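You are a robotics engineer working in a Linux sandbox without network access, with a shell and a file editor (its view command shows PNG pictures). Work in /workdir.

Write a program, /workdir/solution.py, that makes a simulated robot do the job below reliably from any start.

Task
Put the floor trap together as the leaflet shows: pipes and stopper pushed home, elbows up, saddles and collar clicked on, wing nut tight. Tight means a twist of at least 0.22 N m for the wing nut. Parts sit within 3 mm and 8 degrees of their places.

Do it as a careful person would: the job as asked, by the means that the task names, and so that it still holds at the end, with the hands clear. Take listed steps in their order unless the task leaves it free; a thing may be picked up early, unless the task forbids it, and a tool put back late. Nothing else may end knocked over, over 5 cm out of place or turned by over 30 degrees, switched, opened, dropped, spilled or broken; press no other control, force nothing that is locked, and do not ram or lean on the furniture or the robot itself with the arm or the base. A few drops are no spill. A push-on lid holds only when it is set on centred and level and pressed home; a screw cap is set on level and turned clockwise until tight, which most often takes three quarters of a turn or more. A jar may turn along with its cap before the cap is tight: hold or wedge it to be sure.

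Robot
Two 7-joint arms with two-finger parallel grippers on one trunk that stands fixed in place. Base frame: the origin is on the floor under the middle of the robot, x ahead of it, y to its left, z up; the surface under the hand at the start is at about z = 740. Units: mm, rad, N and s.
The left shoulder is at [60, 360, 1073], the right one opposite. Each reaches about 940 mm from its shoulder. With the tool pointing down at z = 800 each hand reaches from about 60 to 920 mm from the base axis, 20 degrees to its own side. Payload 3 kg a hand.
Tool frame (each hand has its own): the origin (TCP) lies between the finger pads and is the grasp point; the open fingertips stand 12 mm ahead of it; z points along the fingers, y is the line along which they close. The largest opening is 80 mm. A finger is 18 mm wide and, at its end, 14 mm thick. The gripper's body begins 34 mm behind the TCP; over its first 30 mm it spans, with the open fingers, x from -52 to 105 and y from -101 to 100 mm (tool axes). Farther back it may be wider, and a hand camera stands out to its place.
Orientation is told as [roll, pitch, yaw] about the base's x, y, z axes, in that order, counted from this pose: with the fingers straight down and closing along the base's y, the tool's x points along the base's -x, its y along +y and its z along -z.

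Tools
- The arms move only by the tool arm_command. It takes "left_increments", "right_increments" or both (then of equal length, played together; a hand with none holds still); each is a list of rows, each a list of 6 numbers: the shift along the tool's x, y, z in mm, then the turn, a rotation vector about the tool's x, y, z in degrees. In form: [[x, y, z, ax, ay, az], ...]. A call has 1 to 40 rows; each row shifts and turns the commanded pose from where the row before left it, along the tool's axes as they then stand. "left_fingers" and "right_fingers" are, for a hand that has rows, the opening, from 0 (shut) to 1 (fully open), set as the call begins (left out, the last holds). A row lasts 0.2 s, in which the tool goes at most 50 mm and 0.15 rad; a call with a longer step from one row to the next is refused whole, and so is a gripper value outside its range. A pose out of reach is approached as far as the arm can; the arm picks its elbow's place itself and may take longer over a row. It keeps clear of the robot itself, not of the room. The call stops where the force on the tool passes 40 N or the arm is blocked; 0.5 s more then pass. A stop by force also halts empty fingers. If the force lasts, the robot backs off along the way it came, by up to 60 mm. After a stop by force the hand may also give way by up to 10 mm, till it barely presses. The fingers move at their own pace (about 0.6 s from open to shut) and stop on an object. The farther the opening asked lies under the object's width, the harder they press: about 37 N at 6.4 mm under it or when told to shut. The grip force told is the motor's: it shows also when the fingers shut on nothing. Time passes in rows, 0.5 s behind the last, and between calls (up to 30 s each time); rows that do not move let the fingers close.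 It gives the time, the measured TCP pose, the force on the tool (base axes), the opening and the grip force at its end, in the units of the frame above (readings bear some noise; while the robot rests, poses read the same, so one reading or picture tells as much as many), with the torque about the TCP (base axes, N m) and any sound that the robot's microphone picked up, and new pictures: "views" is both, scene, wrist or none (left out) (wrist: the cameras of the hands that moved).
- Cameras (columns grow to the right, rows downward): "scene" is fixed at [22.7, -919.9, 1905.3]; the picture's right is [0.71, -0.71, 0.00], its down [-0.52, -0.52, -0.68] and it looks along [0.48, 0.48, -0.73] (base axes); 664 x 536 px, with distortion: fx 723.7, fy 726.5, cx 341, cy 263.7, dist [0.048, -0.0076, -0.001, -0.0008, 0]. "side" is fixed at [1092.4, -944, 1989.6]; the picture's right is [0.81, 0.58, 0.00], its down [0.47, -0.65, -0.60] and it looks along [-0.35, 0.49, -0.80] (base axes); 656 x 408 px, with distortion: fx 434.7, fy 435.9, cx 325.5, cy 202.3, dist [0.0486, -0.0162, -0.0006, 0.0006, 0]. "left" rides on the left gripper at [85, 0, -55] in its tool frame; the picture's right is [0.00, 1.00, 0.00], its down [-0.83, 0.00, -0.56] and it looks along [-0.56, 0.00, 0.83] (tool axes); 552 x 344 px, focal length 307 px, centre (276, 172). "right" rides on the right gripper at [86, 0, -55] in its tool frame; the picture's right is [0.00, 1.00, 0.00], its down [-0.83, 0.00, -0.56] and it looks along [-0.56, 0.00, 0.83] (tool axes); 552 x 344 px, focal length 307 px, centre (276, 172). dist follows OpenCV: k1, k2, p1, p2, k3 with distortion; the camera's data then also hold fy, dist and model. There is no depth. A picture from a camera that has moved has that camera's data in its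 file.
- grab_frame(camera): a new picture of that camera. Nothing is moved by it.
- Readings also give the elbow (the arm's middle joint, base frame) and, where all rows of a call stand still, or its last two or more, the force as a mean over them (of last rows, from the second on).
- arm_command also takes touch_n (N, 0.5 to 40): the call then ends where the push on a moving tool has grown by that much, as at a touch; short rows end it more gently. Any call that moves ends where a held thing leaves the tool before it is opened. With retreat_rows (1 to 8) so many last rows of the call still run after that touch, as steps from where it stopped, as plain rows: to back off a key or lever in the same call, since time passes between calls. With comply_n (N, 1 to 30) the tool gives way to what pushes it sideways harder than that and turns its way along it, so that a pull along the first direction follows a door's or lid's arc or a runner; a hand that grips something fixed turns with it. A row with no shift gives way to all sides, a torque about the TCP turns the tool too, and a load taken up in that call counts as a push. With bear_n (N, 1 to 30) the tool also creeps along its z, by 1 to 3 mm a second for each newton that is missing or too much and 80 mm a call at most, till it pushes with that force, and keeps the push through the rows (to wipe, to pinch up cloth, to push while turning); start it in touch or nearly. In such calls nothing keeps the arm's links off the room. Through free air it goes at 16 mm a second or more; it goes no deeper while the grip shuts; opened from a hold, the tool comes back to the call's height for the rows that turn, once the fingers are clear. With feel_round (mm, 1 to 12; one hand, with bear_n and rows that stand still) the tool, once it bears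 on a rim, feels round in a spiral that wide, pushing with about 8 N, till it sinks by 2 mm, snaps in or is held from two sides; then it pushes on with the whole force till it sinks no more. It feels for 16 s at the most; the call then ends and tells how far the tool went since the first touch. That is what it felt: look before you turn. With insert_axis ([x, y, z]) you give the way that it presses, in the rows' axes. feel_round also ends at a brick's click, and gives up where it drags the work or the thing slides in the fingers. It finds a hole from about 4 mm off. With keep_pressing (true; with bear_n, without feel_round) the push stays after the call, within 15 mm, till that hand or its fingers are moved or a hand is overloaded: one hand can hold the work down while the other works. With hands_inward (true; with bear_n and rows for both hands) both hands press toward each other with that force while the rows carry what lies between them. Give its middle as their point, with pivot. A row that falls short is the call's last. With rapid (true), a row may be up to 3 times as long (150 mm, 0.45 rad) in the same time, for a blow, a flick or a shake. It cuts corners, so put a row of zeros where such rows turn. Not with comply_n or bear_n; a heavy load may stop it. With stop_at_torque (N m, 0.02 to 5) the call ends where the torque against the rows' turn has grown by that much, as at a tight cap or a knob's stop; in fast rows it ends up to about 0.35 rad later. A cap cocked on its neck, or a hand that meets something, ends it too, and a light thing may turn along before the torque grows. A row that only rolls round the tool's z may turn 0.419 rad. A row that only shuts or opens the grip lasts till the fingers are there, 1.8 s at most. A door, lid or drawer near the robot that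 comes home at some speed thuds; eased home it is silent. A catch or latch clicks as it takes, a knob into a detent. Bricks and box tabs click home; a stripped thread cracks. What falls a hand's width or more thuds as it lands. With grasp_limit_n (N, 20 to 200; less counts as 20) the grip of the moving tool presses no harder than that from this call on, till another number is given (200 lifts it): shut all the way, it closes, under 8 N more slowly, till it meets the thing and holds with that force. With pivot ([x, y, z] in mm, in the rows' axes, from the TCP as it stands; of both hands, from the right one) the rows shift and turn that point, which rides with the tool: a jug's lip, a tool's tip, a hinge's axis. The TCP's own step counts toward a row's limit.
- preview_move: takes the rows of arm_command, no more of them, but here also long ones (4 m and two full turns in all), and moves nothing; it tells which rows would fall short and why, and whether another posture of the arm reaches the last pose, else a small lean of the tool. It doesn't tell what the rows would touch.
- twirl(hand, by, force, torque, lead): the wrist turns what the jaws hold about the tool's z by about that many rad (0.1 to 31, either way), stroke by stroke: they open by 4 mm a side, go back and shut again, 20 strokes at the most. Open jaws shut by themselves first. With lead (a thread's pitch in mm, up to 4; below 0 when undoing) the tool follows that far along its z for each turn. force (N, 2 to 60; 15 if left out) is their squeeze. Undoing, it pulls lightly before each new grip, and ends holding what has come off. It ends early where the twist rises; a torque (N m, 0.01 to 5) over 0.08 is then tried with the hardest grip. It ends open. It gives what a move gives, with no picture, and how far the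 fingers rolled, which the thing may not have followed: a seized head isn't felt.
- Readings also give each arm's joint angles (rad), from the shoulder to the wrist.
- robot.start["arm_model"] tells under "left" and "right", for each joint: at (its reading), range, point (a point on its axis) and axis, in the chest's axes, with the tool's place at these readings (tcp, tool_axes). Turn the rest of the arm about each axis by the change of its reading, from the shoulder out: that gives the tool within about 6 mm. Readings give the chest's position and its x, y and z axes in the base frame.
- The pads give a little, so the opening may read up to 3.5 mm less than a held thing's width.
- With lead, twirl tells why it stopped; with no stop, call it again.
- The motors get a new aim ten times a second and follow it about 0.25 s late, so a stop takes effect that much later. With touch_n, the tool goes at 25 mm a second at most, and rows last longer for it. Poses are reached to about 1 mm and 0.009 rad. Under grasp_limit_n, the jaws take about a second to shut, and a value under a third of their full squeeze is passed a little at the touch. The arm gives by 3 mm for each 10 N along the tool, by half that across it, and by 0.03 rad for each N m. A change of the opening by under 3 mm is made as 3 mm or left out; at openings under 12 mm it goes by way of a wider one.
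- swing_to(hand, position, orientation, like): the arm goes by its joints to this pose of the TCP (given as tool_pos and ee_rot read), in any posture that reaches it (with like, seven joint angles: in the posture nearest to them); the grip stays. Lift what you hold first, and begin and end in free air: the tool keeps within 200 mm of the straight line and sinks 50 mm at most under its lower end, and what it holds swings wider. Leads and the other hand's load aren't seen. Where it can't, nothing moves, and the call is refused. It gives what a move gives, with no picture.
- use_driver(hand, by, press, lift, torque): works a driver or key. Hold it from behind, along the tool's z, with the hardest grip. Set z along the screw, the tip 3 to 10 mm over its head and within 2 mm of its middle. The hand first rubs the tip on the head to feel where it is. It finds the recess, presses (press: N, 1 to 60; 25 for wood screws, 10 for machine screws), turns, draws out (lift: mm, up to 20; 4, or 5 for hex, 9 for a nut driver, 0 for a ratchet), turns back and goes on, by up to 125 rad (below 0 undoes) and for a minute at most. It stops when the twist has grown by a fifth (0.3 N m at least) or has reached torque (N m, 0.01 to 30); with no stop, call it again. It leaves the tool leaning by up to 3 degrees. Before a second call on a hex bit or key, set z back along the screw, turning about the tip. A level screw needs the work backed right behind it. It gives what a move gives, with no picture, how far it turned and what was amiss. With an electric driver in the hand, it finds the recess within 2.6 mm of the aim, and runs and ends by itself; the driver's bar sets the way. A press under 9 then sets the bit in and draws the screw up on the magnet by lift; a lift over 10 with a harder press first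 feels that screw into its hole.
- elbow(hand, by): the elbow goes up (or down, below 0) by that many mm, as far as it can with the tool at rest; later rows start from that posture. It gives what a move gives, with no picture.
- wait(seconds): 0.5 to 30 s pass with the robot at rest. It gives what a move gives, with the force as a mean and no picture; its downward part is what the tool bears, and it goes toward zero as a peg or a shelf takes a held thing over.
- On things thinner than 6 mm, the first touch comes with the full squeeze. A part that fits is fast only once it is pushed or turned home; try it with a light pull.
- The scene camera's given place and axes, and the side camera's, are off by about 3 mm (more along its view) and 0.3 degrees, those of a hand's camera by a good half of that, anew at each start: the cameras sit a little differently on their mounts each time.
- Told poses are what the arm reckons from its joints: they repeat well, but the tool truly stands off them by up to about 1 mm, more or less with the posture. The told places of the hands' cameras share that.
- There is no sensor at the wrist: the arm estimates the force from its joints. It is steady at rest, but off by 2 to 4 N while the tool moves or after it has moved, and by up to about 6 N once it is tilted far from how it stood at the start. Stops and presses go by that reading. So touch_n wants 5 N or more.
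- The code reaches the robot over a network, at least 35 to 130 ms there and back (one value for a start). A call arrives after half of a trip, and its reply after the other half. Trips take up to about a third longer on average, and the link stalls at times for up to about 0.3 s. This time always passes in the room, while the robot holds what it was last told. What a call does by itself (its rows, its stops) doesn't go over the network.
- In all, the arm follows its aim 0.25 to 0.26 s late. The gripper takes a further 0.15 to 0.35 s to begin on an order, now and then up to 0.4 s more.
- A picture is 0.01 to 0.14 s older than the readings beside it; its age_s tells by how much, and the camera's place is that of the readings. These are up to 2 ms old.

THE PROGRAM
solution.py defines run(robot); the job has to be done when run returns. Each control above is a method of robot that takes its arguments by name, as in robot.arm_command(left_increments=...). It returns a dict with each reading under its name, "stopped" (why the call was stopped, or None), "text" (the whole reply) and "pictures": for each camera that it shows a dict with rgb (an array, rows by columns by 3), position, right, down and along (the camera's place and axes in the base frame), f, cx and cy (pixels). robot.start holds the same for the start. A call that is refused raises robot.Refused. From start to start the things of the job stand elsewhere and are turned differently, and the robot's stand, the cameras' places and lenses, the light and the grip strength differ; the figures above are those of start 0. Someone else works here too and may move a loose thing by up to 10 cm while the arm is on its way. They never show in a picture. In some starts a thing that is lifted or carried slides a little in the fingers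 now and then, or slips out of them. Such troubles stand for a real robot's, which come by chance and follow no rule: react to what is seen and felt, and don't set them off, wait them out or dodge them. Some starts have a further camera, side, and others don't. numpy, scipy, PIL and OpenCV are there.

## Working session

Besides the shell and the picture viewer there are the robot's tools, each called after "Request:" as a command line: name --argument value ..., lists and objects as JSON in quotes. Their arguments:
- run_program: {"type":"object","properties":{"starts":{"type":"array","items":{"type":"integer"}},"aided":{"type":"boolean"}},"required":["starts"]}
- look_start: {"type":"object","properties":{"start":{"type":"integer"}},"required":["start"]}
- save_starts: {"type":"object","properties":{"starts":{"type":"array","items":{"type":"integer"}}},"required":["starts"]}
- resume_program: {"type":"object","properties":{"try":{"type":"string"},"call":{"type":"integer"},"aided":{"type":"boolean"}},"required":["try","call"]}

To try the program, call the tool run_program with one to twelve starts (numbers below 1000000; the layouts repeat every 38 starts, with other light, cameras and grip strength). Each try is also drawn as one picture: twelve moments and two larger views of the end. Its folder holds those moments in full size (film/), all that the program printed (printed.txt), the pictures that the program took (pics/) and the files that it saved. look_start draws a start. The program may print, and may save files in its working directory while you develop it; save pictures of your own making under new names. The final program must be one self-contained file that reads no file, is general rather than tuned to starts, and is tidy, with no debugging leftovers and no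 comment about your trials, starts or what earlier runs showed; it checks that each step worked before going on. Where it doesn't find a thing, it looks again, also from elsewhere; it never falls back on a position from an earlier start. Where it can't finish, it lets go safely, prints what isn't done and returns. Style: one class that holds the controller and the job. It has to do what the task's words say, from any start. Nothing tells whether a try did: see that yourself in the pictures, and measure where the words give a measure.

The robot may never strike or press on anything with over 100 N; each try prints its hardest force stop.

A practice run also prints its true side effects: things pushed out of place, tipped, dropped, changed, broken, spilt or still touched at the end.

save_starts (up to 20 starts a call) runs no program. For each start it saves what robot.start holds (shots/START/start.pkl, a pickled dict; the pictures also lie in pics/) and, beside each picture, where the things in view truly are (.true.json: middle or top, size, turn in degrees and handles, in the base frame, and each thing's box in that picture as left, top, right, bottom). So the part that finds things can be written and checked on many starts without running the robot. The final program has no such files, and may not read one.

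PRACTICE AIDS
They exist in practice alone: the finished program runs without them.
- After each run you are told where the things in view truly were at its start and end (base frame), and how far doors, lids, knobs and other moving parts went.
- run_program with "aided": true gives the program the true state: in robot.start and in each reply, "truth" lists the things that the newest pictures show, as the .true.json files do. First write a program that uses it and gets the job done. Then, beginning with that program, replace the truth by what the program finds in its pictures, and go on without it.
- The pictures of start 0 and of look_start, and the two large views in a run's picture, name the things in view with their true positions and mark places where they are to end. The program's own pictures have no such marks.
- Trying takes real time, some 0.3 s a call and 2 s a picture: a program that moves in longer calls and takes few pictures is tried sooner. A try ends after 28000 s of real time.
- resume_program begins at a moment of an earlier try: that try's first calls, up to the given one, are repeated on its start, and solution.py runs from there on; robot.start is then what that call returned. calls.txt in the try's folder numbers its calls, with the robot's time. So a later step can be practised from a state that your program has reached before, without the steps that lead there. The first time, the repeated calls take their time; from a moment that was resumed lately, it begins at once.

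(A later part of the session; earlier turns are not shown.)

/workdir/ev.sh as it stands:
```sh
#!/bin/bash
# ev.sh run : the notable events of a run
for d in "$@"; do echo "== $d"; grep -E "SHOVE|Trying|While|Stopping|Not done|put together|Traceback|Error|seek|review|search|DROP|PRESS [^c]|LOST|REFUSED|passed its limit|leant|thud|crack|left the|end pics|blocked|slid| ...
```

```bash
cd /workdir; ./ev.sh 056_start1{48,49,50,51,52,53,54,55,56,57,58,59}
```

```text
== 056_start148
 #443 swing_to REFUSED it found no way there; nothing moved
The floor trap is put together.
#788 t1442 end pics 111 cpu 101
== 056_start149
#98 t204 search branch 24 0.85[691 396 776][0.1 0. 1. ] 0.81[600 478 776][0.1 0. 1. ] 0.22[767 439 776][0.1 0. 1. ]
#98 t204 search branch 24 0.24[767 435 776][0.1 0. 1. ]
 #146 arm_command l [790.9 71.6 816.6] w55.7 row 1 (left): F passed its limit at 40 N 
 #230 arm_command l [691.5 -77.2 817.5] w47.3 row 1 (left): F passed its limit at 40 N 
#234 t486 PRESS branch r cost 1.6 lean 45
The floor trap is put together.
#794 t1505 end pics 106 cpu 105
== 056_start150
The floor trap is put together.
#823 t1446 end pics 108 cpu 103
== 056_start151
Trying again: the fingers missed the saddle.
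#374 t713 search saddle 4 0.96[1006 -307 748][-1. 0. -0.]
#374 t713 seek saddle [1006. -307. 748.] tilt 0
Trying again: the saddle is not where it was.
#416 t832 search saddle 4 0.75[613 166 759][-1. 0. -0.]
#416 t832 seek saddle [613. 166. 759.] tilt 1
Stopping: no grip leads the saddle to its place.
Not done: saddle, bung, bung, bung, collar, lid, nut
#476 t986 end pics 80 cpu 142
== 056_start152
 #174 arm_command r [752.9 78.2 818.4] w0.0 row 2 (right): the held thing left the tool 
Trying again: the outlet slipped out of the fingers.
#219 t493 review lost: ['outlet']
#234 t521 search outlet 4 0.95[738 91 779][ 0. -0.3 0.9]
#234 t521 seek outlet [738. 91. 779.] tilt 0
 #248 arm_command r [756.6 82.6 855.5] w0.0 row 4 (right): the held thing left the tool 
Trying again: the outlet slipped out of the fingers.
#293 t659 review lost: ['outlet', 'stopper']
#308 t686 search outlet 4 0.99[814 170 767][ 0. -0.7 0.7]
#308 t686 seek outlet [814. 170. 767.] tilt 0
#325 t728 search stopper 4 0.92[835 214 762][ 0. 0. -1.]
#325 t728 seek stopper [835. 214. 762.] tilt 1
Trying again: the outlet is not where it was.
#372 t839 search outlet 4 0.96[707 84 779][ 0. -0. 1.]
#372 t839 seek outlet [707. 84. 779.] tilt 0
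 #862 arm_command r [ 914.2 -393.2 931.8] w0.0 row 9 (right): the held thing left the tool heard: thud
Trying again: the collar slipped out of the fingers.
#905 t1832 review lost: ['collar']
#924 t1866 search collar 4 0.77[ 808 -495 759][ 0. -0. -1.]
#924 t1866 seek collar [ 808. -495. 759.] tilt 180
Stopping: no grip leads the collar to its place.
Not done: collar, lid, nut
#927 t1906 end pics 167 cpu 223
== 056_start153
Trying again: the bung is not where it was.
#122 t283 search bung 4 0.89[828 15 757][ 0. -0. 1.]
#122 t283 seek bung [828. 15. 757.] tilt 1
#281 t599 PRESS branch r cost 1.6 lean 45
 #339 arm_command l [693.4 218. 803.9] w47.1 row 1 (left): F passed its limit at 40 N 
#358 t736 PRESS branch l cost 1.1 lean 60
Trying again: the branch is not fast.
#404 t804 search branch 4 0.93[682 185 791][ 0. -0. 1.]
#404 t804 seek branch [682. 185. 791.] tilt 3
The floor trap is put together.
#890 t1706 end pics 126 cpu 143
== 056_start154
The floor trap is put together.
#948 t1764 end pics 146 cpu 114
== 056_start155
The floor trap is put together.
#795 t1461 end pics 111 cpu 104
== 056_start156
Trying again: the bung is not in its place.
#661 t1237 PRESS branch l cost 1.2 lean 60
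#782 t1457 search bung 4 
#782 t1457 seek bung [692. 69. 832.] tilt 1
The floor trap is put together.
#1035 t1934 end pics 156 cpu 114
== 056_start157
Trying again: the saddle is not where it was.
#319 t632 search saddle 4 0.83[860 -80 748][ 1. 0. -0.]
#319 t632 seek saddle [860. -80. 748.] tilt 1
The floor trap is put together.
#843 t1562 end pics 111 cpu 120
== 056_start158
 #151 arm_command l [814.2 469.6 841.6] w11.5 row 6 (left): the held thing left the tool 
 #152 arm_command l [814.2 469.6 841.8] w79.7 heard: thud
Trying again: the outlet slipped out of the fingers.
 #153 arm_command l [814.4 469.4 901.2] w79.7 heard: thud
#196 t432 review lost: ['outlet']
#211 t459 search outlet 4 0.17[925 288 795][ 0.8 -0.4 -0.4]
#227 t498 search ON TRAP outlet 4 0.23[690 55 777][-0.1 -0. 1. ]
#272 t600 search outlet 11 0.50[996 208 762][ 0. -0. -1.]
#287 t635 search outlet 4 0.36[976 203 759][ 0.1 -0. 1. ]
#333 t735 search outlet 12 0.50[ 977 -193 797][ 0.9 -0.4 -0.1]
#353 t780 search outlet 4 0.36[1011 -178 794][ 0.7 -0.1 -0.7]
#353 t780 seek outlet LOST
Stopping: no outlet is to be seen.
Not done: outlet, stopper, branch, branch, branch, saddle, saddle, saddle, bung, bung, bung, collar, lid, nut
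#356 t801 end pics 85 cpu 132
== 056_start159
#98 t201 search saddle 24 0.82[ 673 -330 748][-1. 0. -0.] 0.79[ 579 -414 748][-1. 0. -0.] 0.16[ 716 -339 748][-1. 0. -0.]
      2 #98 t201 search saddle 24 0.25[ 492 -561 748][-1. 0. -0.]
 lea[1029 36 873] lid[ 646 -554 752] bra[632 298 776] bra[731 306 776] bra[564 289 776] out[817 294 771] sto[836 156 763] col[ 858
#140 t308 search saddle 11 0.51[ 468 -567 748][-1. 0. -0.]
#158 t343 search saddle 4 0.81[ 501 -569 748][-1. -0. -0.]
#158 t343 seek saddle [ 501. -569. 748.] tilt 1
#223 t521 search bung 4 0.81[873 51 757][ 0. -0. 1.]
#223 t521 seek bung [873. 51. 757.] tilt 1
The floor trap is put together.
#955 t1876 end pics 140 cpu 186
```

```bash
cd /workdir && cat runs/056_start158/log.txt | cut -c1-220 | head -60; echo; grep -n -A30 "TAKE saddle" runs/056_start151/log.txt | cut -c1-200 | tail -50
```

```text
   grab keys ['stopped', 'text', 'taken', 'pictures']
#98 t204 trap [694.6  19.2 752. ] -0.04 cpu 57
   right mount [0.99, 0.12, 2.37, 0.1, 0.19, -0.13] bias [0.  0.  0.2]
   left mount [1.06, -1.21, -1.57, -0.06, 0.0, -0.08] bias [-0.4 -0.5 -0.1]
   lea[986  16 873] lid[ 669 -377  752] bra[562 414 776] bra[730 384 776] bra[656 427 776] out[818 394 771] sto[793 258 763] col[ 846 -444  759] baf[ 781 -256  787] bun[572 301 756] bun[713 268 756] bun[897 299 756] sad[
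#98 t204 TAKE baffle r [ 781. -256.  787.] cost 0.6 w32 lean 2>0 sw [0. 0. 0.] home
   seen [-0.5  0.4  0.1] q0.39 w 31.4
   held [-0.7 -0.1 -1.4  0.   0.   0.1] q 0.66/132 0.70/132
   seat [-0.2  0.4  0.2] q0.60/310
   held [ 0.1  0.  -0.1  0.   0.   0. ] q 0.64/133 0.70/135
   seat [-0.   0.2 -0.1] q0.65/350
   #116 enter r [719.2  18.8 890.4] F[-1  1  0] T-0.01 w31.4  
   ahead -0.4 True
   push False calls 0 F [-1.1  0.8 -0.5] ahead -0.4
   short 0.2
   verify [ 0.1 -0.6  0.2  0.5  0.5  0.4] q0.56/59
#120 t277 TAKE outlet l [818. 394. 771.] cost 8.7 w50 lean 12>13 sw [0. 0. 0.] [800. 500. 767.]
   seen [-0.   0.6 -0. ] q0.61 w 49.0
   held [ 0.3 -0.1 -0.9  0.  -0.  -0.1] q 0.73/333 0.74/336
   #138 arm_command l [800.3 519.1 769. ] F[2 0 2] T-0.02 w49.0 row 12 (left): F changed by as much as was asked; the commanded pose now lies on the row's line, as far along  
#141 t326 TAKE outlet l [800. 500. 767.] cost 3.6 w50 lean 13>31 sw [0. 0. 0.] home
   seen [ 5.6 -0.1  0.8] q0.59 w 48.6
   #151 arm_command l [814.2 469.6 841.6] F[1 0 0] T0.03 w11.5 row 6 (left): the held thing left the tool 
   #152 arm_command l [814.2 469.6 841.8] F[1 0 0] T0.05 w79.7  heard: thud
Trying again: the outlet slipped out of the fingers.
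   #153 arm_command l [814.4 469.4 901.2] F[ 1  1 -1] T0.03 w79.7  heard: thud
#196 t432 review lost: ['outlet']
#211 t459 search outlet 4 0.17[925 288 795][ 0.8 -0.4 -0.4]
#227 t498 search ON TRAP outlet 4 0.23[690  55 777][-0.1 -0.   1. ]
#272 t600 search outlet 11 0.50[996 208 762][ 0. -0. -1.]
#287 t635 search outlet 4 0.36[976 203 759][ 0.1 -0.   1. ]
#333 t735 search outlet 12 0.50[ 977 -193  797][ 0.9 -0.4 -0.1]
#353 t780 search outlet 4 0.36[1011 -178  794][ 0.7 -0.1 -0.7]
#353 t780 seek outlet LOST
Stopping: no outlet is to be seen.
Not done: outlet, stopper, branch, branch, branch, saddle, saddle, saddle, bung, bung, bung, collar, lid, nut
#356 t801 end pics 85 cpu 132

28-   seat [-0.1  0.1 -0.1] q0.78/61
29-    descend plan [0.286, 1.334, 0.143, 0.69, 0.408, 0.822, -3.031] [ True] now [0.291, 1.33, 0.131, 0.696, 0.426, 0.817, -3.039] wrist dist 794.2
30-   #157 enter l [818.8  22.3 816.6] F[ 0  0 -2] T0.02 w48.8  
31-   ahead 2.5 True
32-   #163 arm_command l [816.9  22.7 817.5] F[23 -5 -8] T0.00 w48.8  heard: snap
33-   push True calls 6 F [23.  -5.3 -8. ] ahead 0.6
34-#166 t371 TAKE stopper l [855. 220. 763.] cost 2.4 w45 lean 20>20 sw [0. 0. 0.] home
35-   seen [-0.4  0.2  0.6] q0.62 w 45.2
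36-   held [-0.2 -0.1  0.2  0.   0.   0. ] q 0.84/39 0.84/39
--
78:#317 t606 TAKE saddle r [507.  39. 769.] cost 0.8 w28 lean 10>10 sw [0. 0. 0.] home
79-   seen [-0.7 -0.1 -0.1] q0.57 w 27.2
80-   held [ 0.1  0.1  0.8 -0.   0.   0.2] q 0.54/228 0.54/227
81-   seat [-0.4  0.5 -0.2] q0.63/291
82-   held [-0.6  0.   0.3 -0.1  0.  -0.1] q 0.41/231 0.41/231
83-   seat [-0.2  0.5 -0.3] q0.65/307
84-   #337 enter r [727.2 -79.2 817.8] F[0 3 0] T0.26 w27.2  
85-   ahead 2.0 True
86-   #345 arm_command r [727.  -78.  815.4] F[-6  4 14] T0.09 w27.2  heard: snap
87-   push True calls 8 F [-5.8  3.7 14.1] ahead -0.4
88:#348 t662 TAKE saddle r [ 924. -280.  748.] cost 23.4 w28 lean 26>26 sw [0. 0. 0.] [ 865. -354.  748.]
89-   seen [0.5 0.2 0.1] q0.66 w 40.0
90-Trying again: the fingers missed the saddle.
91-#374 t713 search saddle 4 0.96[1006 -307  748][-1.  0. -0.]
92-#374 t713 seek saddle [1006. -307.  748.] tilt 0
93:#374 t713 TAKE saddle r [ 640. -440.  748.] cost 14.0 w28 lean 26>65 sw [0. 0. 0.] [640. 160. 752.]
94-   seen [-0.5 -0.   0.4] q0.63 w 27.2
95-   held [-8.6 -0.1 16.7 -0.   0.   0. ] q 0.07/49 0.43/46
96:#392 t777 TAKE saddle l [640. 160. 781.] cost 0.8 w28 lean 10>10 sw [0. 0. 0.] home
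97-   seen [ 0. -0.  0.] q0.16 w 40.2
98-Trying again: the saddle is not where it was.
99-#416 t832 search saddle 4 0.75[613 166 759][-1.  0. -0.]
100-#416 t832 seek saddle [613. 166. 759.] tilt 1
101:#416 t832 TAKE saddle r [613. 166. 759.] cost 17.9 w28 lean 12>80 sw [0. 0. 0.] [640. 160. 752.]
102-   seen [ 0.4 -0.4 -0.2] q0.63 w 27.2
103-   held [-0.4 -0.  -0.4  0.  -0.   0. ] q 0.76/36 0.76/36
104-   #434 arm_command r [632.7 164.  808.7] F[-7  0  2] T0.70 w27.2 row 11 (right): F changed by as much as was asked; the commanded pose now lies on the row's line, as far along 
105:#437 t903 TAKE saddle l [640. 160. 781.] cost 0.8 w28 lean 10>10 sw [0. 0. 0.] home
106-   seen [-0.2  0.4 -0.4] q0.54 w 27.2
107-   held [-0.3  0.   0.1 -0.1  0.  -0.5] q 0.56/219 0.56/218
108-   seat [-0.3  0.1 -0.5] q0.62/320
109-   held [ 0.3 -0.1 -0.3 -0.1 -0.   0. ] q 0.45/218 0.45/215
110-   seat [-0.4 -0.1 -0.3] q0.67/342
111-   #457 enter l [727.9 118.7 817.4] F[-1 -2  1] T0.09 w27.2  
112-   ahead 3.1 True
113-   #470 arm_command l [727.6 118.7 814.4] F[-15   2  27] T0.14 w27.2  heard: snap
114-   push True calls 13 F [-14.6   2.5  27.3] ahead 0.1
115-Stopping: no grip leads the saddle to its place.
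116-Not done: saddle, bung, bung, bung, collar, lid, nut
117-#476 t986 end pics 80 cpu 142
```

View /workdir/runs/056_start152/film.png

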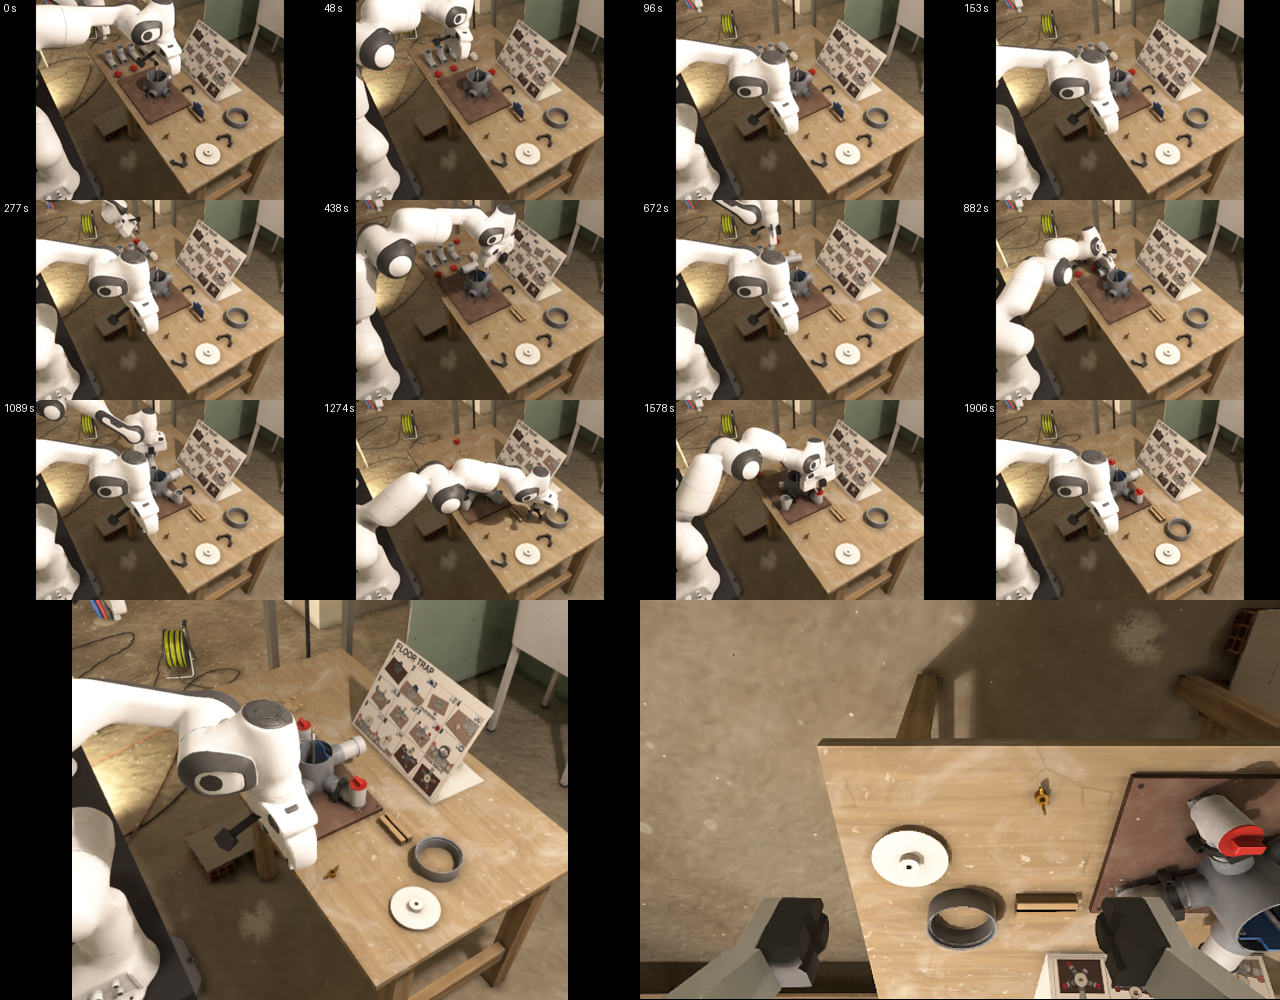

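View /workdir/runs/056_start158/film.png

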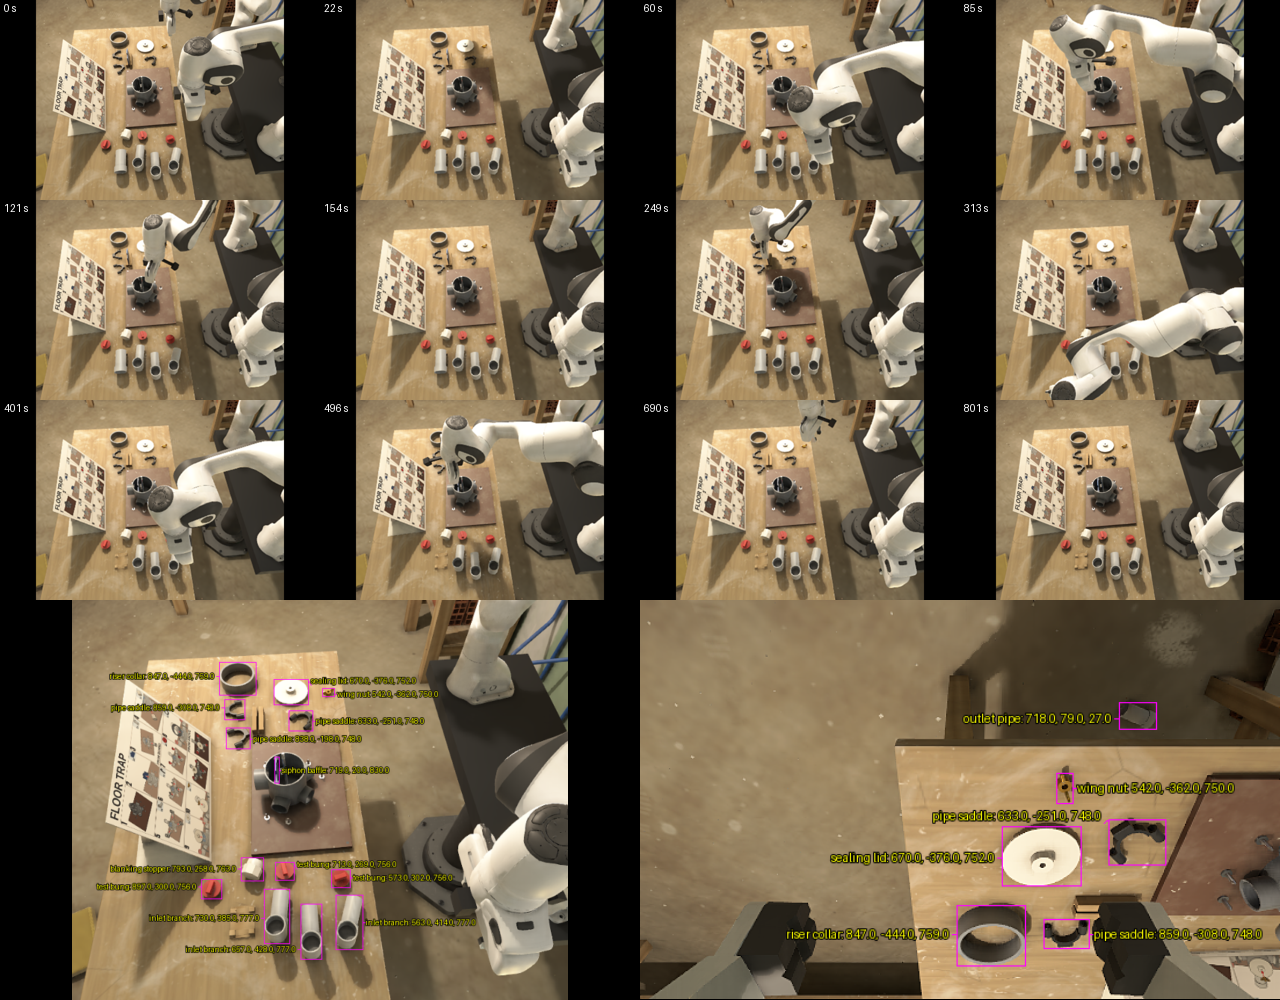

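```bash
cd /workdir && cat t60.py; python3 t60.py 2>&1 | cut -c1-170 | tail -70; grep '^ 6 ' tmp/base38.txt | cut -c1-200; cat src/p3_models.py
```

```text
import re,glob,numpy as np
for d in sorted(glob.glob('runs/0[345]*_start*')):
    try:L=open(d+'/log.txt').read().split('\n')
    except:continue
    if any('DROP' in l for l in L):continue
    for i,l in enumerate(L):
        m=re.search(r'Trying again: the (\w+) slipped',l)
        if not m:continue
        p=re.search(r'\[ *([-\d.]+) +([-\d.]+) +([-\d.]+) *\]',L[i-1]);t=next((x for x in L[i::-1] if 'TAKE' in x),'')
        s=[x for x in L[i:i+60] if 'seek '+m[1] in x][:1]
        if not p:continue
        p=np.array(p.groups(),float);q=re.search(r'\[ *([-\d.]+) +([-\d.]+) +([-\d.]+) *\]',s[0]) if s else None
        f=re.search(r'\[ *([-\d.]+) +([-\d.]+) +([-\d.]+) *\]',t);f=np.array(f.groups(),float) if f else 0*p
        print(d[5:].replace('_start','/'),m[1],'from',f[:2].astype(int),'at',p.astype(int),'land',(np.array(q.groups(),float)-p*[1,1,0]).astype(int) if q else 'LOST',s[0].split()[-1] if q else '',re.search(r'row \d+|$',L[i-1])[0])
035/19 nut from [ 475 -477] at [ 645 -249  923] land [-11 -36 750] 1 row 11
035/21 baffle from [ 781 -254] at [ 782 -253  854] land [  1  10 787] 2 row 2
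035/21 baffle from [ 783 -243] at [ 784 -219  886] land [ -1  70 793] 89 row 4
035/21 outlet from [600 140] at [605 138 815] land [ -6   5 779] 0 row 1
035/21 outlet from [600 140] at [602 138 847] land [-36 -12 780] 0 row 4
035/25 baffle from [ 731 -255] at [ 732 -255  854] land [ -2  -4 786] 2 row 2
035/25 saddle from [ 520 -500] at [ 599 -232  875] land [   1 -128  775] 9 row 12
035/25 bung from [691 538] at [712 409 832] land [ -8  40 756] 1 row 8
036/21 outlet from [600 140] at [601 137 808] land [-14  -1 779] 0 row 2
036/21 outlet from [600 140] at [602 138 847] land LOST  
038/21 saddle from [ 672 -276] at [569 181 802] land [ 19 -30 759] 1 row 3
038/21 saddle from [ 580 -380] at [ 588 -365  861] land [ -5 -13 768] 1 row 3
038/21 lid from [ 645 -503] at [ 645 -502  790] land [  0   0 753] 0 row 2
038/21 nut from [ 580 -400] at [ 618 -361  819] land [-10 -10 749] 1 row 7
038/33 outlet from [ 538 -229] at [ 647 -183  915] land [-146 -169  767] 0 row 8
038/33 outlet from [ 501 -353] at [ 714 -204  861] land [-116  -94  773] 8 row 21
038/33 stopper from [600  80] at [578  77 826] land [ 42  -7 774] 89 row 4
039/101 baffle from [ 731 -255] at [ 731 -255  854] land [ -4  -2 786] 2 row 2
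039/101 baffle from [ 727 -258] at [689 -19 996] land [  6 -27 794] 24 row 16
039/101 outlet from [768 395] at [767 392 808] land [  0  21 771] 0 row 1
039/101 saddle from [ 520 -500] at [563 -41 911] land LOST  row 19
039/103 outlet from [666 540] at [687 517 846] land [  9  30 767] 0 row 3
039/103 outlet from [697 548] at [746 480 831] land [-55  45 767] 0 row 4
039/109 outlet from [540  40] at [786 -79 854] land [ 21 -66 767] 0 row 6
039/109 saddle from [ 540 -340] at [ 563 -225  914] land [  6 -17 781] 1 row 21
039/110 saddle from [811 -54] at [ 814 -215  827] land [ 27  89 748] 1 row 7
039/110 branch from [560 100] at [549  95 922] land [  9  37 773] 95 row 4
044/119 branch from [ 620 -120] at [ 610 -121  871] land [  8  46 776] 87 row 4
044/120 saddle from [ 600 -272] at [ 598 -267  868] land LOST  
044/123 outlet from [842 518] at [861 327 891] land [-52   3 767] 0 row 9
044/123 saddle from [817 -98] at [ 528 -340  854] land [-18 -11 769] 0 row 1
046/124 branch from [639 388] at [673 266 889] land [ 71  26 763] 89 row 7
046/124 saddle from [640 120] at [ 727 -128  843] land [  0   0 785] 1 row 1
046/126 branch from [730 451] at [745 442 849] land [-45  37 763] 89 row 5
046/126 saddle from [720 540] at [617  19 945] land [-17 162 760] 1 row 35
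046/133 branch from [497 245] at [548 224 864] land [-71 -17 767] 89 row 6
046/134 branch from [746 473] at [760 397 849] land [-45  22 763] 89 row 9
046/134 saddle from [ 600 -440] at [ 723 -209  877] land [-30  -1 747] 0 row 12
046/134 saddle from [740 420] at [654 481 841] land [ 56  12 747] 1 row 10
046/134 collar from [ 948 -306] at [ 902 -223  909] land [ 14  -3 759] 1 row 4
046/134 lid from [ 665 -358] at [ 694 -318  830] land [ -6  -7 753] 0 row 8
046/134 nut from [ 563 -387] at [ 579 -374  815] land [-16 -14 750] 1 row 3
051/146 branch from [680  80] at [734  13 885] land [-56  90 773] 97 row 5
051/146 lid from [ 641 -574] at [ 689 -454  862] land [-19 -44 753] 0 row 6
051/146 nut from [ 518 -604] at [ 663 -353  914] land [ -6 -24 750] 1 row 20
056/152 outlet from [740  80] at [752  78 818] land [-14  12 779] 0 row 2
056/152 outlet from [738  91] at [756  82 855] land [ 57  87 767] 0 row 4
056/152 collar from [ 937 -483] at [ 914 -393  931] land [-106 -101  759] 180 row 9
056/158 outlet from [800 500] at [814 469 841] land LOST  
 6 (695,20) n16 baf:r1(2>0) out:l8(11>12) out:l4(12>31) sto:l3(19>19) bra:l6(3>3) bra:r1(3>0) bra:l2(3>0) bra:l1(3>0) sad:r17(10>10) sad:r14(26>64) sad:r1(10>10) sad:r12(21>69) sad:l1(10>10) sad:r17(3


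# ---------------------------------------------------------------- the things of the job

TABLE, BOARD = 740.0, 12.0  # the table's height, and the thickness of the trap's board
LYING = turn(Y, 90)  # puts a solid's z along x
ACROSS = np.array([[0, 0, 1, 0], [1, 0, 0, 0], [0, 1, 0, 0], [0, 0, 0, 1.0]])  # a profile in y and z
BENCH = box(-198, 470, -598, 598, -60, -BOARD)  # the bench top, in the frame of the trap that is screwed onto it
INLETS, BLANK = (-72, 72, -144), 144  # where the sockets point


def trap_solids():
    """The origin lies on the board, under the rod; the outlet's socket points along x."""
    solids = [box(-164.5, 104.5, -194.4, 194.4, -BOARD, 0), tube(51.6, 55, 0, 105), tube(0, 4, 0, 169.8),
              tube(27.3, 29, 50, 85, shift(z=62) @ LYING)]
    solids += [tube(22.3, 24, 50, 81, turn(Z, a) @ shift(z=25) @ LYING) for a in (*INLETS, BLANK)]
    for foot in (turn(Z, a) @ shift(103, y) for a in INLETS for y in (31, -31)):
        solids += [tube(0, 8, 0, 3, foot), tube(0, 3.2, 3, 21, foot)]
    return solids


def saddle_solids():
    a = np.radians(np.linspace(0, 180, 9))
    arch = [prism([(r * np.cos(k), 22 + r * np.sin(k)) for r, k in ((21.2, u), (26.5, u), (26.5, v), (21.2, v))],
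                  -7, 7, ACROSS) for u, v in zip(a, a[1:])]
    return arch + [box(-6.8, 6.8, -13.8, 13.8, 45, 57.6)] + [tube(5, 7.8, 0, 24, shift(y=y)) for y in (31, -31)]


def octagon(radius):
    a = np.radians(22.5 + 45 * np.arange(8))
    return radius / np.cos(np.pi / 8) * np.c_[np.cos(a), np.sin(a)]


def finger_solids(width):
    """Both fingers, in the tool's frame."""
    near = width / 2
    tip = [(near, -8), (near + 14, -8), (near + 13, 12), (near, 12)]
    root = [(near + 4, -34), (near + 25, -34), (near + 24, -22), (near + 14, -8), (near + 2, -8)]
    return [prism(profile, -half, half, turn(Z, a) @ ACROSS)
            for a in (0, 180) for profile, half in ((tip, 9), (root, 10.5))]


def rest(height, pitch=0.0, roll=0.0):
    return shift(z=height) @ turn(Y, pitch) @ turn(X, roll)


def pinch(frame, width, cost=0.0, gap=6.0):
    """A place where the pads can take a part: at the frame's origin, closing along its y."""
    return Record(frame=frame, width=width, cost=cost, opening=min(80.0, width + 2 * gap))


def kind(solids, colour, rests, pinches=(), count=1, yaws=range(0, 360, 15), twins=turns(Z, 360), holder=(),
         slides=False):
    """A kind of thing. It rests on a surface in one of these ways, of which the first is in its holder, if it has one;
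    these yaws make it look different there, and the twins are the turns that leave it alike. One that slides is light
    enough for the shutting fingers to draw it into line."""
    return Record(solids=solids, colour=colour, rests=np.array(rests), lies=np.array(rests[bool(holder):]),
                  pinches=pinches, count=count, yaws=np.array(yaws), twins=twins, holder=list(holder), slides=slides,
                  points=outline(solids, 1000 * Z, 6)[0], grips=None, own_costs={})


WING = [(7, 3.2), (17.2, 5.5), (21.7, 17.9), (14.2, 21.1), (7, 11.4)]
KINDS = {
    "trap": kind(trap_solids(), "brown", [rest(BOARD)], yaws=range(0, 360, 10)),
    "leaflet": kind([box(0, 3, -210, 210, 0, 297)], "pale", [rest(1, 26.8)], yaws=range(-60, 61, 5),
                    holder=[box(-8, 8, -228, 228, 0, 303, rest(1, 26.8))]),
    "lid": kind(
        [tube(4.4, 50, 0, 7), tube(4.4, 58, 7, 11), tube(4.4, 16, 11, 25)], "pale", [rest(0)],
        [pinch(turn(Z, a) @ shift(z=z), 32, (z - 21) / 5, 9) for a in range(0, 180, 30) for z in (21, 23.5)],
        yaws=[0], twins=turns(Z, 10)),
    "branch": kind(
        [tube(16.8, 20, -97.5, -31.5, LYING), tube(0, 23.5, -31.5, 0, LYING), tube(21.7, 23.5, -10, 52),
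         tube(0, 15, -19, -10), box(-17, 17, -17, 17, -25, -19.3)], "pale", [rest(25, -3.3)],
        [pinch(shift(z=z) @ turn(Z, a), 47, (z - 19) / 12 + abs(a) / 30)
         for z in (19, 31, 43) for a in (0, 30, -30, 90)] + [pinch(shift(-52), 40, 1.0)]
        + [pinch(shift(x) @ turn(X, 90), 40, -x / 25) for x in (-52, -70, -88)],
        count=3, yaws=range(0, 360, 10)),
    "outlet": kind(
        [tube(21.8, 25, -50, 26, LYING), tube(25.1, 28.5, 26, 50, LYING)], "pale", [rest(31.3, -1.7), rest(27.3, -2.6)],
        [pinch(shift(x) @ turn(X, roll), width, cost, gap)
         for x, width, cost in ((-34, 50, 1), (-18, 50, 0.4), (-2, 50, 0), (12, 50, 0.2), (38, 57, 0.6))
         for roll, gap in ((0, 6), (0, 15), (15, 11), (-15, 11))],
        twins=turns(X, 5), holder=[box(-48, 32, -33, 33, 0, 14)]),
    "stopper": kind(
        [tube(0, 20, -21.5, -3.4, LYING), prism(octagon(22.7), -3.4, 21.5, LYING)], "pale", [rest(22.7)],
        [pinch(shift(x, 0, z), 45.4, (x - 10) / 15 + z / 10) for x in (10, 13.5, 17) for z in (0, 6)]
        + [pinch(shift(z=z) @ turn(Z, 90), 43, 1.0) for z in (3, 15)] + [pinch(shift(4), 45.4, 3)], twins=turns(X, 45)),
    "collar": kind(
        [tube(55.4, 58.8, 0, 8), tube(51.6, 58.8, 8, 38)], "grey", [rest(0)],
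        [pinch(turn(Z, a) @ shift(0, 54, z), 9.6, (z - 31) / 10) for a in range(0, 360, 20) for z in (31, 35)],
        yaws=[0], twins=turns(Z, 10)),
    "baffle": kind(
        [box(-2, 2, -42, 42, 0, 69.5), box(-2, 2, -16, 16, 69.5, 86)], "blue", [rest(4.2, 2.1), rest(2, 90)],
        [pinch(shift(z=80.5), 32), pinch(shift(z=82.5), 32, 0.5)] + [pinch(shift(x, 0, 81), 32, 4) for x in (8.6, -8.6)]
        + [pinch(shift(x, y, 34.7) @ turn(X, 90), 69.5, 4) for x in (7.6, -7.6) for y in (31, -31)],
        twins=turns(Z, 180), holder=[box(-18, 18, -50, 50, 0, 21)]),
    "bung": kind(
        [tube(0, 17, 0, 3), tube(0, 19.8, 2.6, 14), tube(0, 23.5, 14, 17), box(-14.7, 14.7, -5.8, 5.8, 17, 32.6)],
        "red", [rest(0)],
        [pinch(shift(z=z) @ turn(Z, a), width, (z - 27) / 10 + a / 200)
         for z in (27, 30.5) for a, width in ((0, 12), (90, 30))]
        + [pinch(shift(z=15.5) @ turn(Z, a), 47, 1.5) for a in range(0, 180, 15)],
        count=3, yaws=range(0, 180, 15), twins=turns(Z, 180), slides=True),
    "saddle": kind(
        saddle_solids(), "black", [rest(8.3, 91), rest(0)],
        [pinch(shift(x, 0, z), 28, abs(x) / 10 + (z - 53) / 10) for x in (0, 5, -5) for z in (53, 56)]
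        + [pinch(shift(-5, y, 8), 15.6, 1) for y in (31, -31)] + [pinch(shift(-5, 0, 49.5) @ turn(X, 90), 17, 1)]
        + [pinch(shift(-5, 0, 22) @ turn(X, a) @ shift(y=23), 7.5, 1.5) for a in (32, 148)],
        count=3, twins=turns(Z, 180), slides=True),
    "nut": kind(
        [tube(4.15, 9, 0, 12)] + [prism(WING, -2, 2, turn(Z, a) @ turn(X, 90)) for a in (0, 180)], "brass", [rest(0)],
        [pinch(shift(z=z), 18, (z - 11) / 3 + (8 - gap) / 4, gap) for z in (11, 13.5) for gap in (8, 4)]
        + [pinch(shift(0, y, z) @ turn(Z, 90), 43, 3 + abs(y)) for y, z in ((0, 17), (4.8, 14), (-4.8, 14))]
        + [pinch(turn(Z, a + flip) @ shift(0.6, 0, 17), 43, 6) for a in (70, 80, 100, 110) for flip in (0, 180)],
        yaws=range(0, 180, 15), twins=turns(Z, 180), slides=True),
}


def middle_of(kind, pose):
    return apply(pose, (kind.points.min(0) + kind.points.max(0)) / 2)


def off_rest(kind, poses):
    """By how many degrees a part in each of these poses is tilted against its nearest way of resting."""
    return np.degrees(np.arccos(np.clip(poses[..., 2, :3] @ kind.rests[:, 2, :3].T, -1, 1))).min(-1)


def lie(kind, up):
    """The pose in which a part stands over the origin with this direction of its own upwards."""
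    pose = turn(unit(np.cross(up, Z) + 1e-6 * X), angle(up, Z))
    return shift(*-middle_of(kind, pose)[:2], -apply(pose, kind.points)[:, 2].min()) @ pose


def tumbles(kind):
    """Poses that stand for all the ways in which a fallen part may lie."""
    ups = list(kind.rests[:, 2, :3])
    for up in unit(np.array(sorted(lattice(*[range(-3, 4)] * 3), key=norm)[1:])):
        if angle(np.vstack(np.array(ups) @ kind.twins[:, :3, :3]), up).min() > 18:
            ups.append(up)
    return [lie(kind, up) for up in ups]


def goal(name, seats, way, depth, force, anvil, spread=0, snaps=False, lean=50, span=80, drop=0):
    """Where a part goes: the poses that count as its place, each with a cost, and the last stretch of its way there.
    It takes a push of up to this force; fingertips, this far spread, can press on it at the anvil. The grip that brings
    it may lean and span so much. By the drop it sinks further once it is let go or, having no anvil, screwed down."""
    poses, costs = zip(*seats)
    return Record(kind=KINDS[name], name=name, seats=np.array(poses), costs=list(costs), way=way, depth=depth,
                  force=force, anvil=anvil, spread=spread, snaps=snaps, lean=lean, span=span, drop=drop,
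                  threaded=anvil is None, refits=0)


def upright(name, place, step, depth, force, anvil, **more):
    return goal(name, [(place @ yaw, 0) for yaw in turns(Z, step)], -Z, depth, force, anvil, **more)


def socket(name, bearing, radius, height, depth, back, rolls=(0,), **more):
    place = turn(Z, bearing) @ shift(radius, 0, height)
    seats = [(place @ turn(X, roll), abs(roll) / 60) for roll in rolls]
    return goal(name, seats, -place[:3, 0], depth, 34, back * X, snaps=True, **more)


def leaflet_steps():
    """The goals in the leaflet's order, in the trap's frame."""
    return [
        upright("baffle", shift(24, 0, 56), 180, 49, 0, 86 * Z, lean=70, drop=21),
        socket("outlet", 0, 109, 62, 26, 50, range(-40, 41, 10), spread=42),
        socket("stopper", BLANK, 80.5, 25, 22, 21.5, (0, 15, -15)),
        *(socket("branch", a, 156.5, 25.6, 22, 23.5, lean=12) for a in INLETS),
        *(upright("saddle", turn(Z, a) @ shift(103, 0, 3), 180, 20, 34, 57.6 * Z, snaps=True) for a in INLETS),
        *(upright("bung", turn(Z, a) @ shift(156.5, 0, 63) @ turn(Z, 90 - a), 180, 14, 24, 32.6 * Z) for a in INLETS),
        upright("collar", shift(z=97), 20, 8, 6, (13, 0, 38), spread=80, snaps=True),
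        upright("lid", shift(z=128), 30, 42, 12, 25 * Z, spread=16),
        upright("nut", shift(z=161), 30, 9, 6, None, lean=1, span=20, drop=8),
    ]
```

```bash
cd /workdir && cat t62.py; cat t61.py; ls runs/056_start151/state_* runs/056_start152/state_* | tr '\n' ' '; cat src/p1_geometry.py | head -90
```

```text
from t42 import *
def go(m,th):
    try:
        for _ in range(12):
            if m.advance(m.goals[0]):
                m.goals.pop(0)
                if not th.loose:break
    except Impasse:m.line+=' IMPASSE'
    print(m.line,flush=True)
def put(m,th,mid,yaw,floor):
    k=th.kind;P=turn(Z,yaw)@k.rests[0];th.pose=shift(*(np.array(mid)-middle_of(k,P)[:2]),floor)@P
m=mock('051_start143/state_424.pkl');th=m.loose(np.array([817,-191]),'saddle')[0];print(heading(th.pose[:3,2]));y=heading(th.pose[:3,2])-5
put(m,th,(818,-104),y,TABLE);go(m,th)
for yaw in ():
    m=mock('051_start143/state_547.pkl');th=m.loose(np.array([554,-385]),'saddle')[0];put(m,th,m.trap[:2,3]+(-49,94),yaw,TABLE+BOARD);m.line='%d gap %.0f'%(yaw,gap_to(m.scenery(th),th));go(m,th)
# t61.py kind n poses : fallen parts uniformly around the trap; share with a plan
from t42 import *
def case2(name,u,seed,R=210):
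    rng=np.random.default_rng(seed);S=states(name);m=mock(S[rng.integers(len(S))]);g=m.goals[0];k=g.kind
    th=m.last if m.last is not None and m.last.name==name and m.last.loose else m.loose(g.seats[0,:3,3],name)[0];ground=m.map_without(th)
    others=m.scenery(th)
    for _ in range(2000):
        p=m.trap[:2,3]+rng.uniform(-R,R,2)
        if norm(p-m.trap[:2,3])>R:continue
        P=shift(p[0],p[1],TABLE)@turn(Z,rng.uniform(0,360))@lie(k,u);pts=apply(P,k.points);e=inset(KINDS['trap'].solids[0],m.trap,pts)
        if e.min()>0:P=shift(z=BOARD)@P;pts=apply(P,k.points)
        elif e.max()>0:continue
        if distance(others,pts).min()>0.5 and inset(BENCH,m.trap,pts).min()>0 and norm(p-m.trap[:2,3])>60:break
    tw=P@k.twins;th.pose=tw[off_rest(k,tw).argmin()];m.line+=' @%s'%(inverse(m.trap)@shift(*middle_of(k,P)))[:2,3].round().astype(int);m.th=th;return m
if __name__=='__main__':
    name,n=sys.argv[1],eval(sys.argv[2]);V=len(sys.argv)>4;n=range(n) if isinstance(n,int) else n
    for i in eval(sys.argv[3]):
        u=ST[name][i][0];ok=0;t0=time.time()
        for seed in n:
            m=case2(name,u,seed)
            try:
                for _ in range(12):
                    if m.advance(m.goals[0]):
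                        m.goals.pop(0)
                        if not m.th.loose:ok+=1;break
                else:m.line+=' LOOP'
                if V or 'LOOP' in m.line:print('   ',seed,m.line[m.line.index('@'):][:200],flush=True)
            except Impasse as e:print('   ',seed,m.line[m.line.index('@'):][:150],m.trap[:2,3].round(),'IMPASSE',flush=True)
        print(name,u.round(2),'%d/%d'%(ok,len(n)),'t%.0f'%(time.time()-t0),flush=True)
runs/056_start151/state_116.pkl runs/056_start151/state_137.pkl runs/056_start151/state_166.pkl runs/056_start151/state_192.pkl runs/056_start151/state_210.pkl runs/056_start151/state_249.pkl runs/056_start151/state_286.pkl runs/056_start151/state_317.pkl runs/056_start151/state_348.pkl runs/056_start151/state_358.pkl runs/056_start151/state_392.pkl runs/056_start151/state_401.pkl runs/056_start151/state_437.pkl runs/056_start151/state_473.pkl runs/056_start151/state_98.pkl runs/056_start152/state_115.pkl runs/056_start152/state_139.pkl runs/056_start152/state_161.pkl runs/056_start152/state_219.pkl runs/056_start152/state_293.pkl runs/056_start152/state_342.pkl runs/056_start152/state_353.pkl runs/056_start152/state_401.pkl runs/056_start152/state_430.pkl runs/056_start152/state_448.pkl runs/056_start152/state_485.pkl runs/056_start152/state_520.pkl runs/056_start152/state_552.pkl runs/056_start152/state_573.pkl runs/056_start152/state_592.pkl runs/056_start152/state_623.pkl runs/056_start152/state_642.pkl runs/056_start152/state_661.pkl runs/056_start152/state_694.pkl runs/056_start152/state_713.pkl runs/056_start152/state_741.pkl runs/056_start152/state_777.pkl runs/056_start152/state_815.pkl runs/056_start152/state_849.pkl runs/056_start152/state_905.pkl runs/056_start152/state_98.pkl """Puts the floor trap together with two arms.

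Models of the parts are fitted to the pictures of the hands' cameras. A planner chooses the arm, the grip and, where
one is needed, a stop for a new grip. Each part is pushed, clicked or screwed home and checked by sound, force or sight.
"""
from contextlib import suppress
from itertools import product
from types import SimpleNamespace as Record

import cv2
import numpy as np
from scipy.spatial.transform import Rotation

# ---------------------------------------------------------------- poses (4 x 4, mm and degrees)

X, Y, Z = np.eye(3)


def shift(x=0.0, y=0.0, z=0.0):
    pose = np.eye(4)
    pose[:3, 3] = x, y, z
    return pose


def turn(axis, degrees):
    pose = np.eye(4)
    pose[:3, :3] = cv2.Rodrigues(np.radians(degrees) * np.asarray(axis, float))[0]
    return pose


def turns(axis, step):
    return np.array([turn(axis, degrees) for degrees in range(0, 360, step)])


def nudge(six):
    """The pose of a shift followed by a rotation vector."""
    return shift(*six[:3]) @ turn(six[3:], 1.0)


def inverse(pose):
    back = np.eye(4)
    back[:3, :3] = pose[:3, :3].T
    back[:3, 3] = -pose[:3, :3].T @ pose[:3, 3]
    return back


def difference(a, b):
    """The shift and rotation vector, in the axes of a, that lead from a to b."""
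    step = inverse(a) @ b
    return np.r_[step[:3, 3], Rotation.from_matrix(step[:3, :3]).as_rotvec(degrees=True)]


def least_turned(poses, other):
    """The one of these poses that is turned least against another."""
    return poses[np.sum(poses[:, :3, :3] * other[:3, :3], (1, 2)).argmax()]


def apply(pose, points):
    return points @ pose[:3, :3].T + pose[:3, 3]


def norm(v):
    return np.sqrt(np.sum(np.square(v), axis=-1))


def unit(v):
    return v / np.maximum(norm(v), 1e-9)[..., None]


def angle(a, b):
    return np.degrees(np.arccos(np.clip(unit(a) @ unit(b), -1, 1)))


def heading(v):
    return np.degrees(np.arctan2(v[1], v[0]))


def lattice(*axes):
    return np.stack(np.meshgrid(*axes, indexing="ij"), -1).reshape(-1, len(axes))


# ---------------------------------------------------------------- solids, extruded along their own z

def tube(inner, outer, low, high, at=np.eye(4)):
    return Record(at=at, back=inverse(at), low=low, high=high, inner=inner, outer=outer, corners=None)


def prism(corners, low, high, at=np.eye(4)):
    """A convex prism; the corners run counter-clockwise."""
    corners = np.array(corners, float)
```

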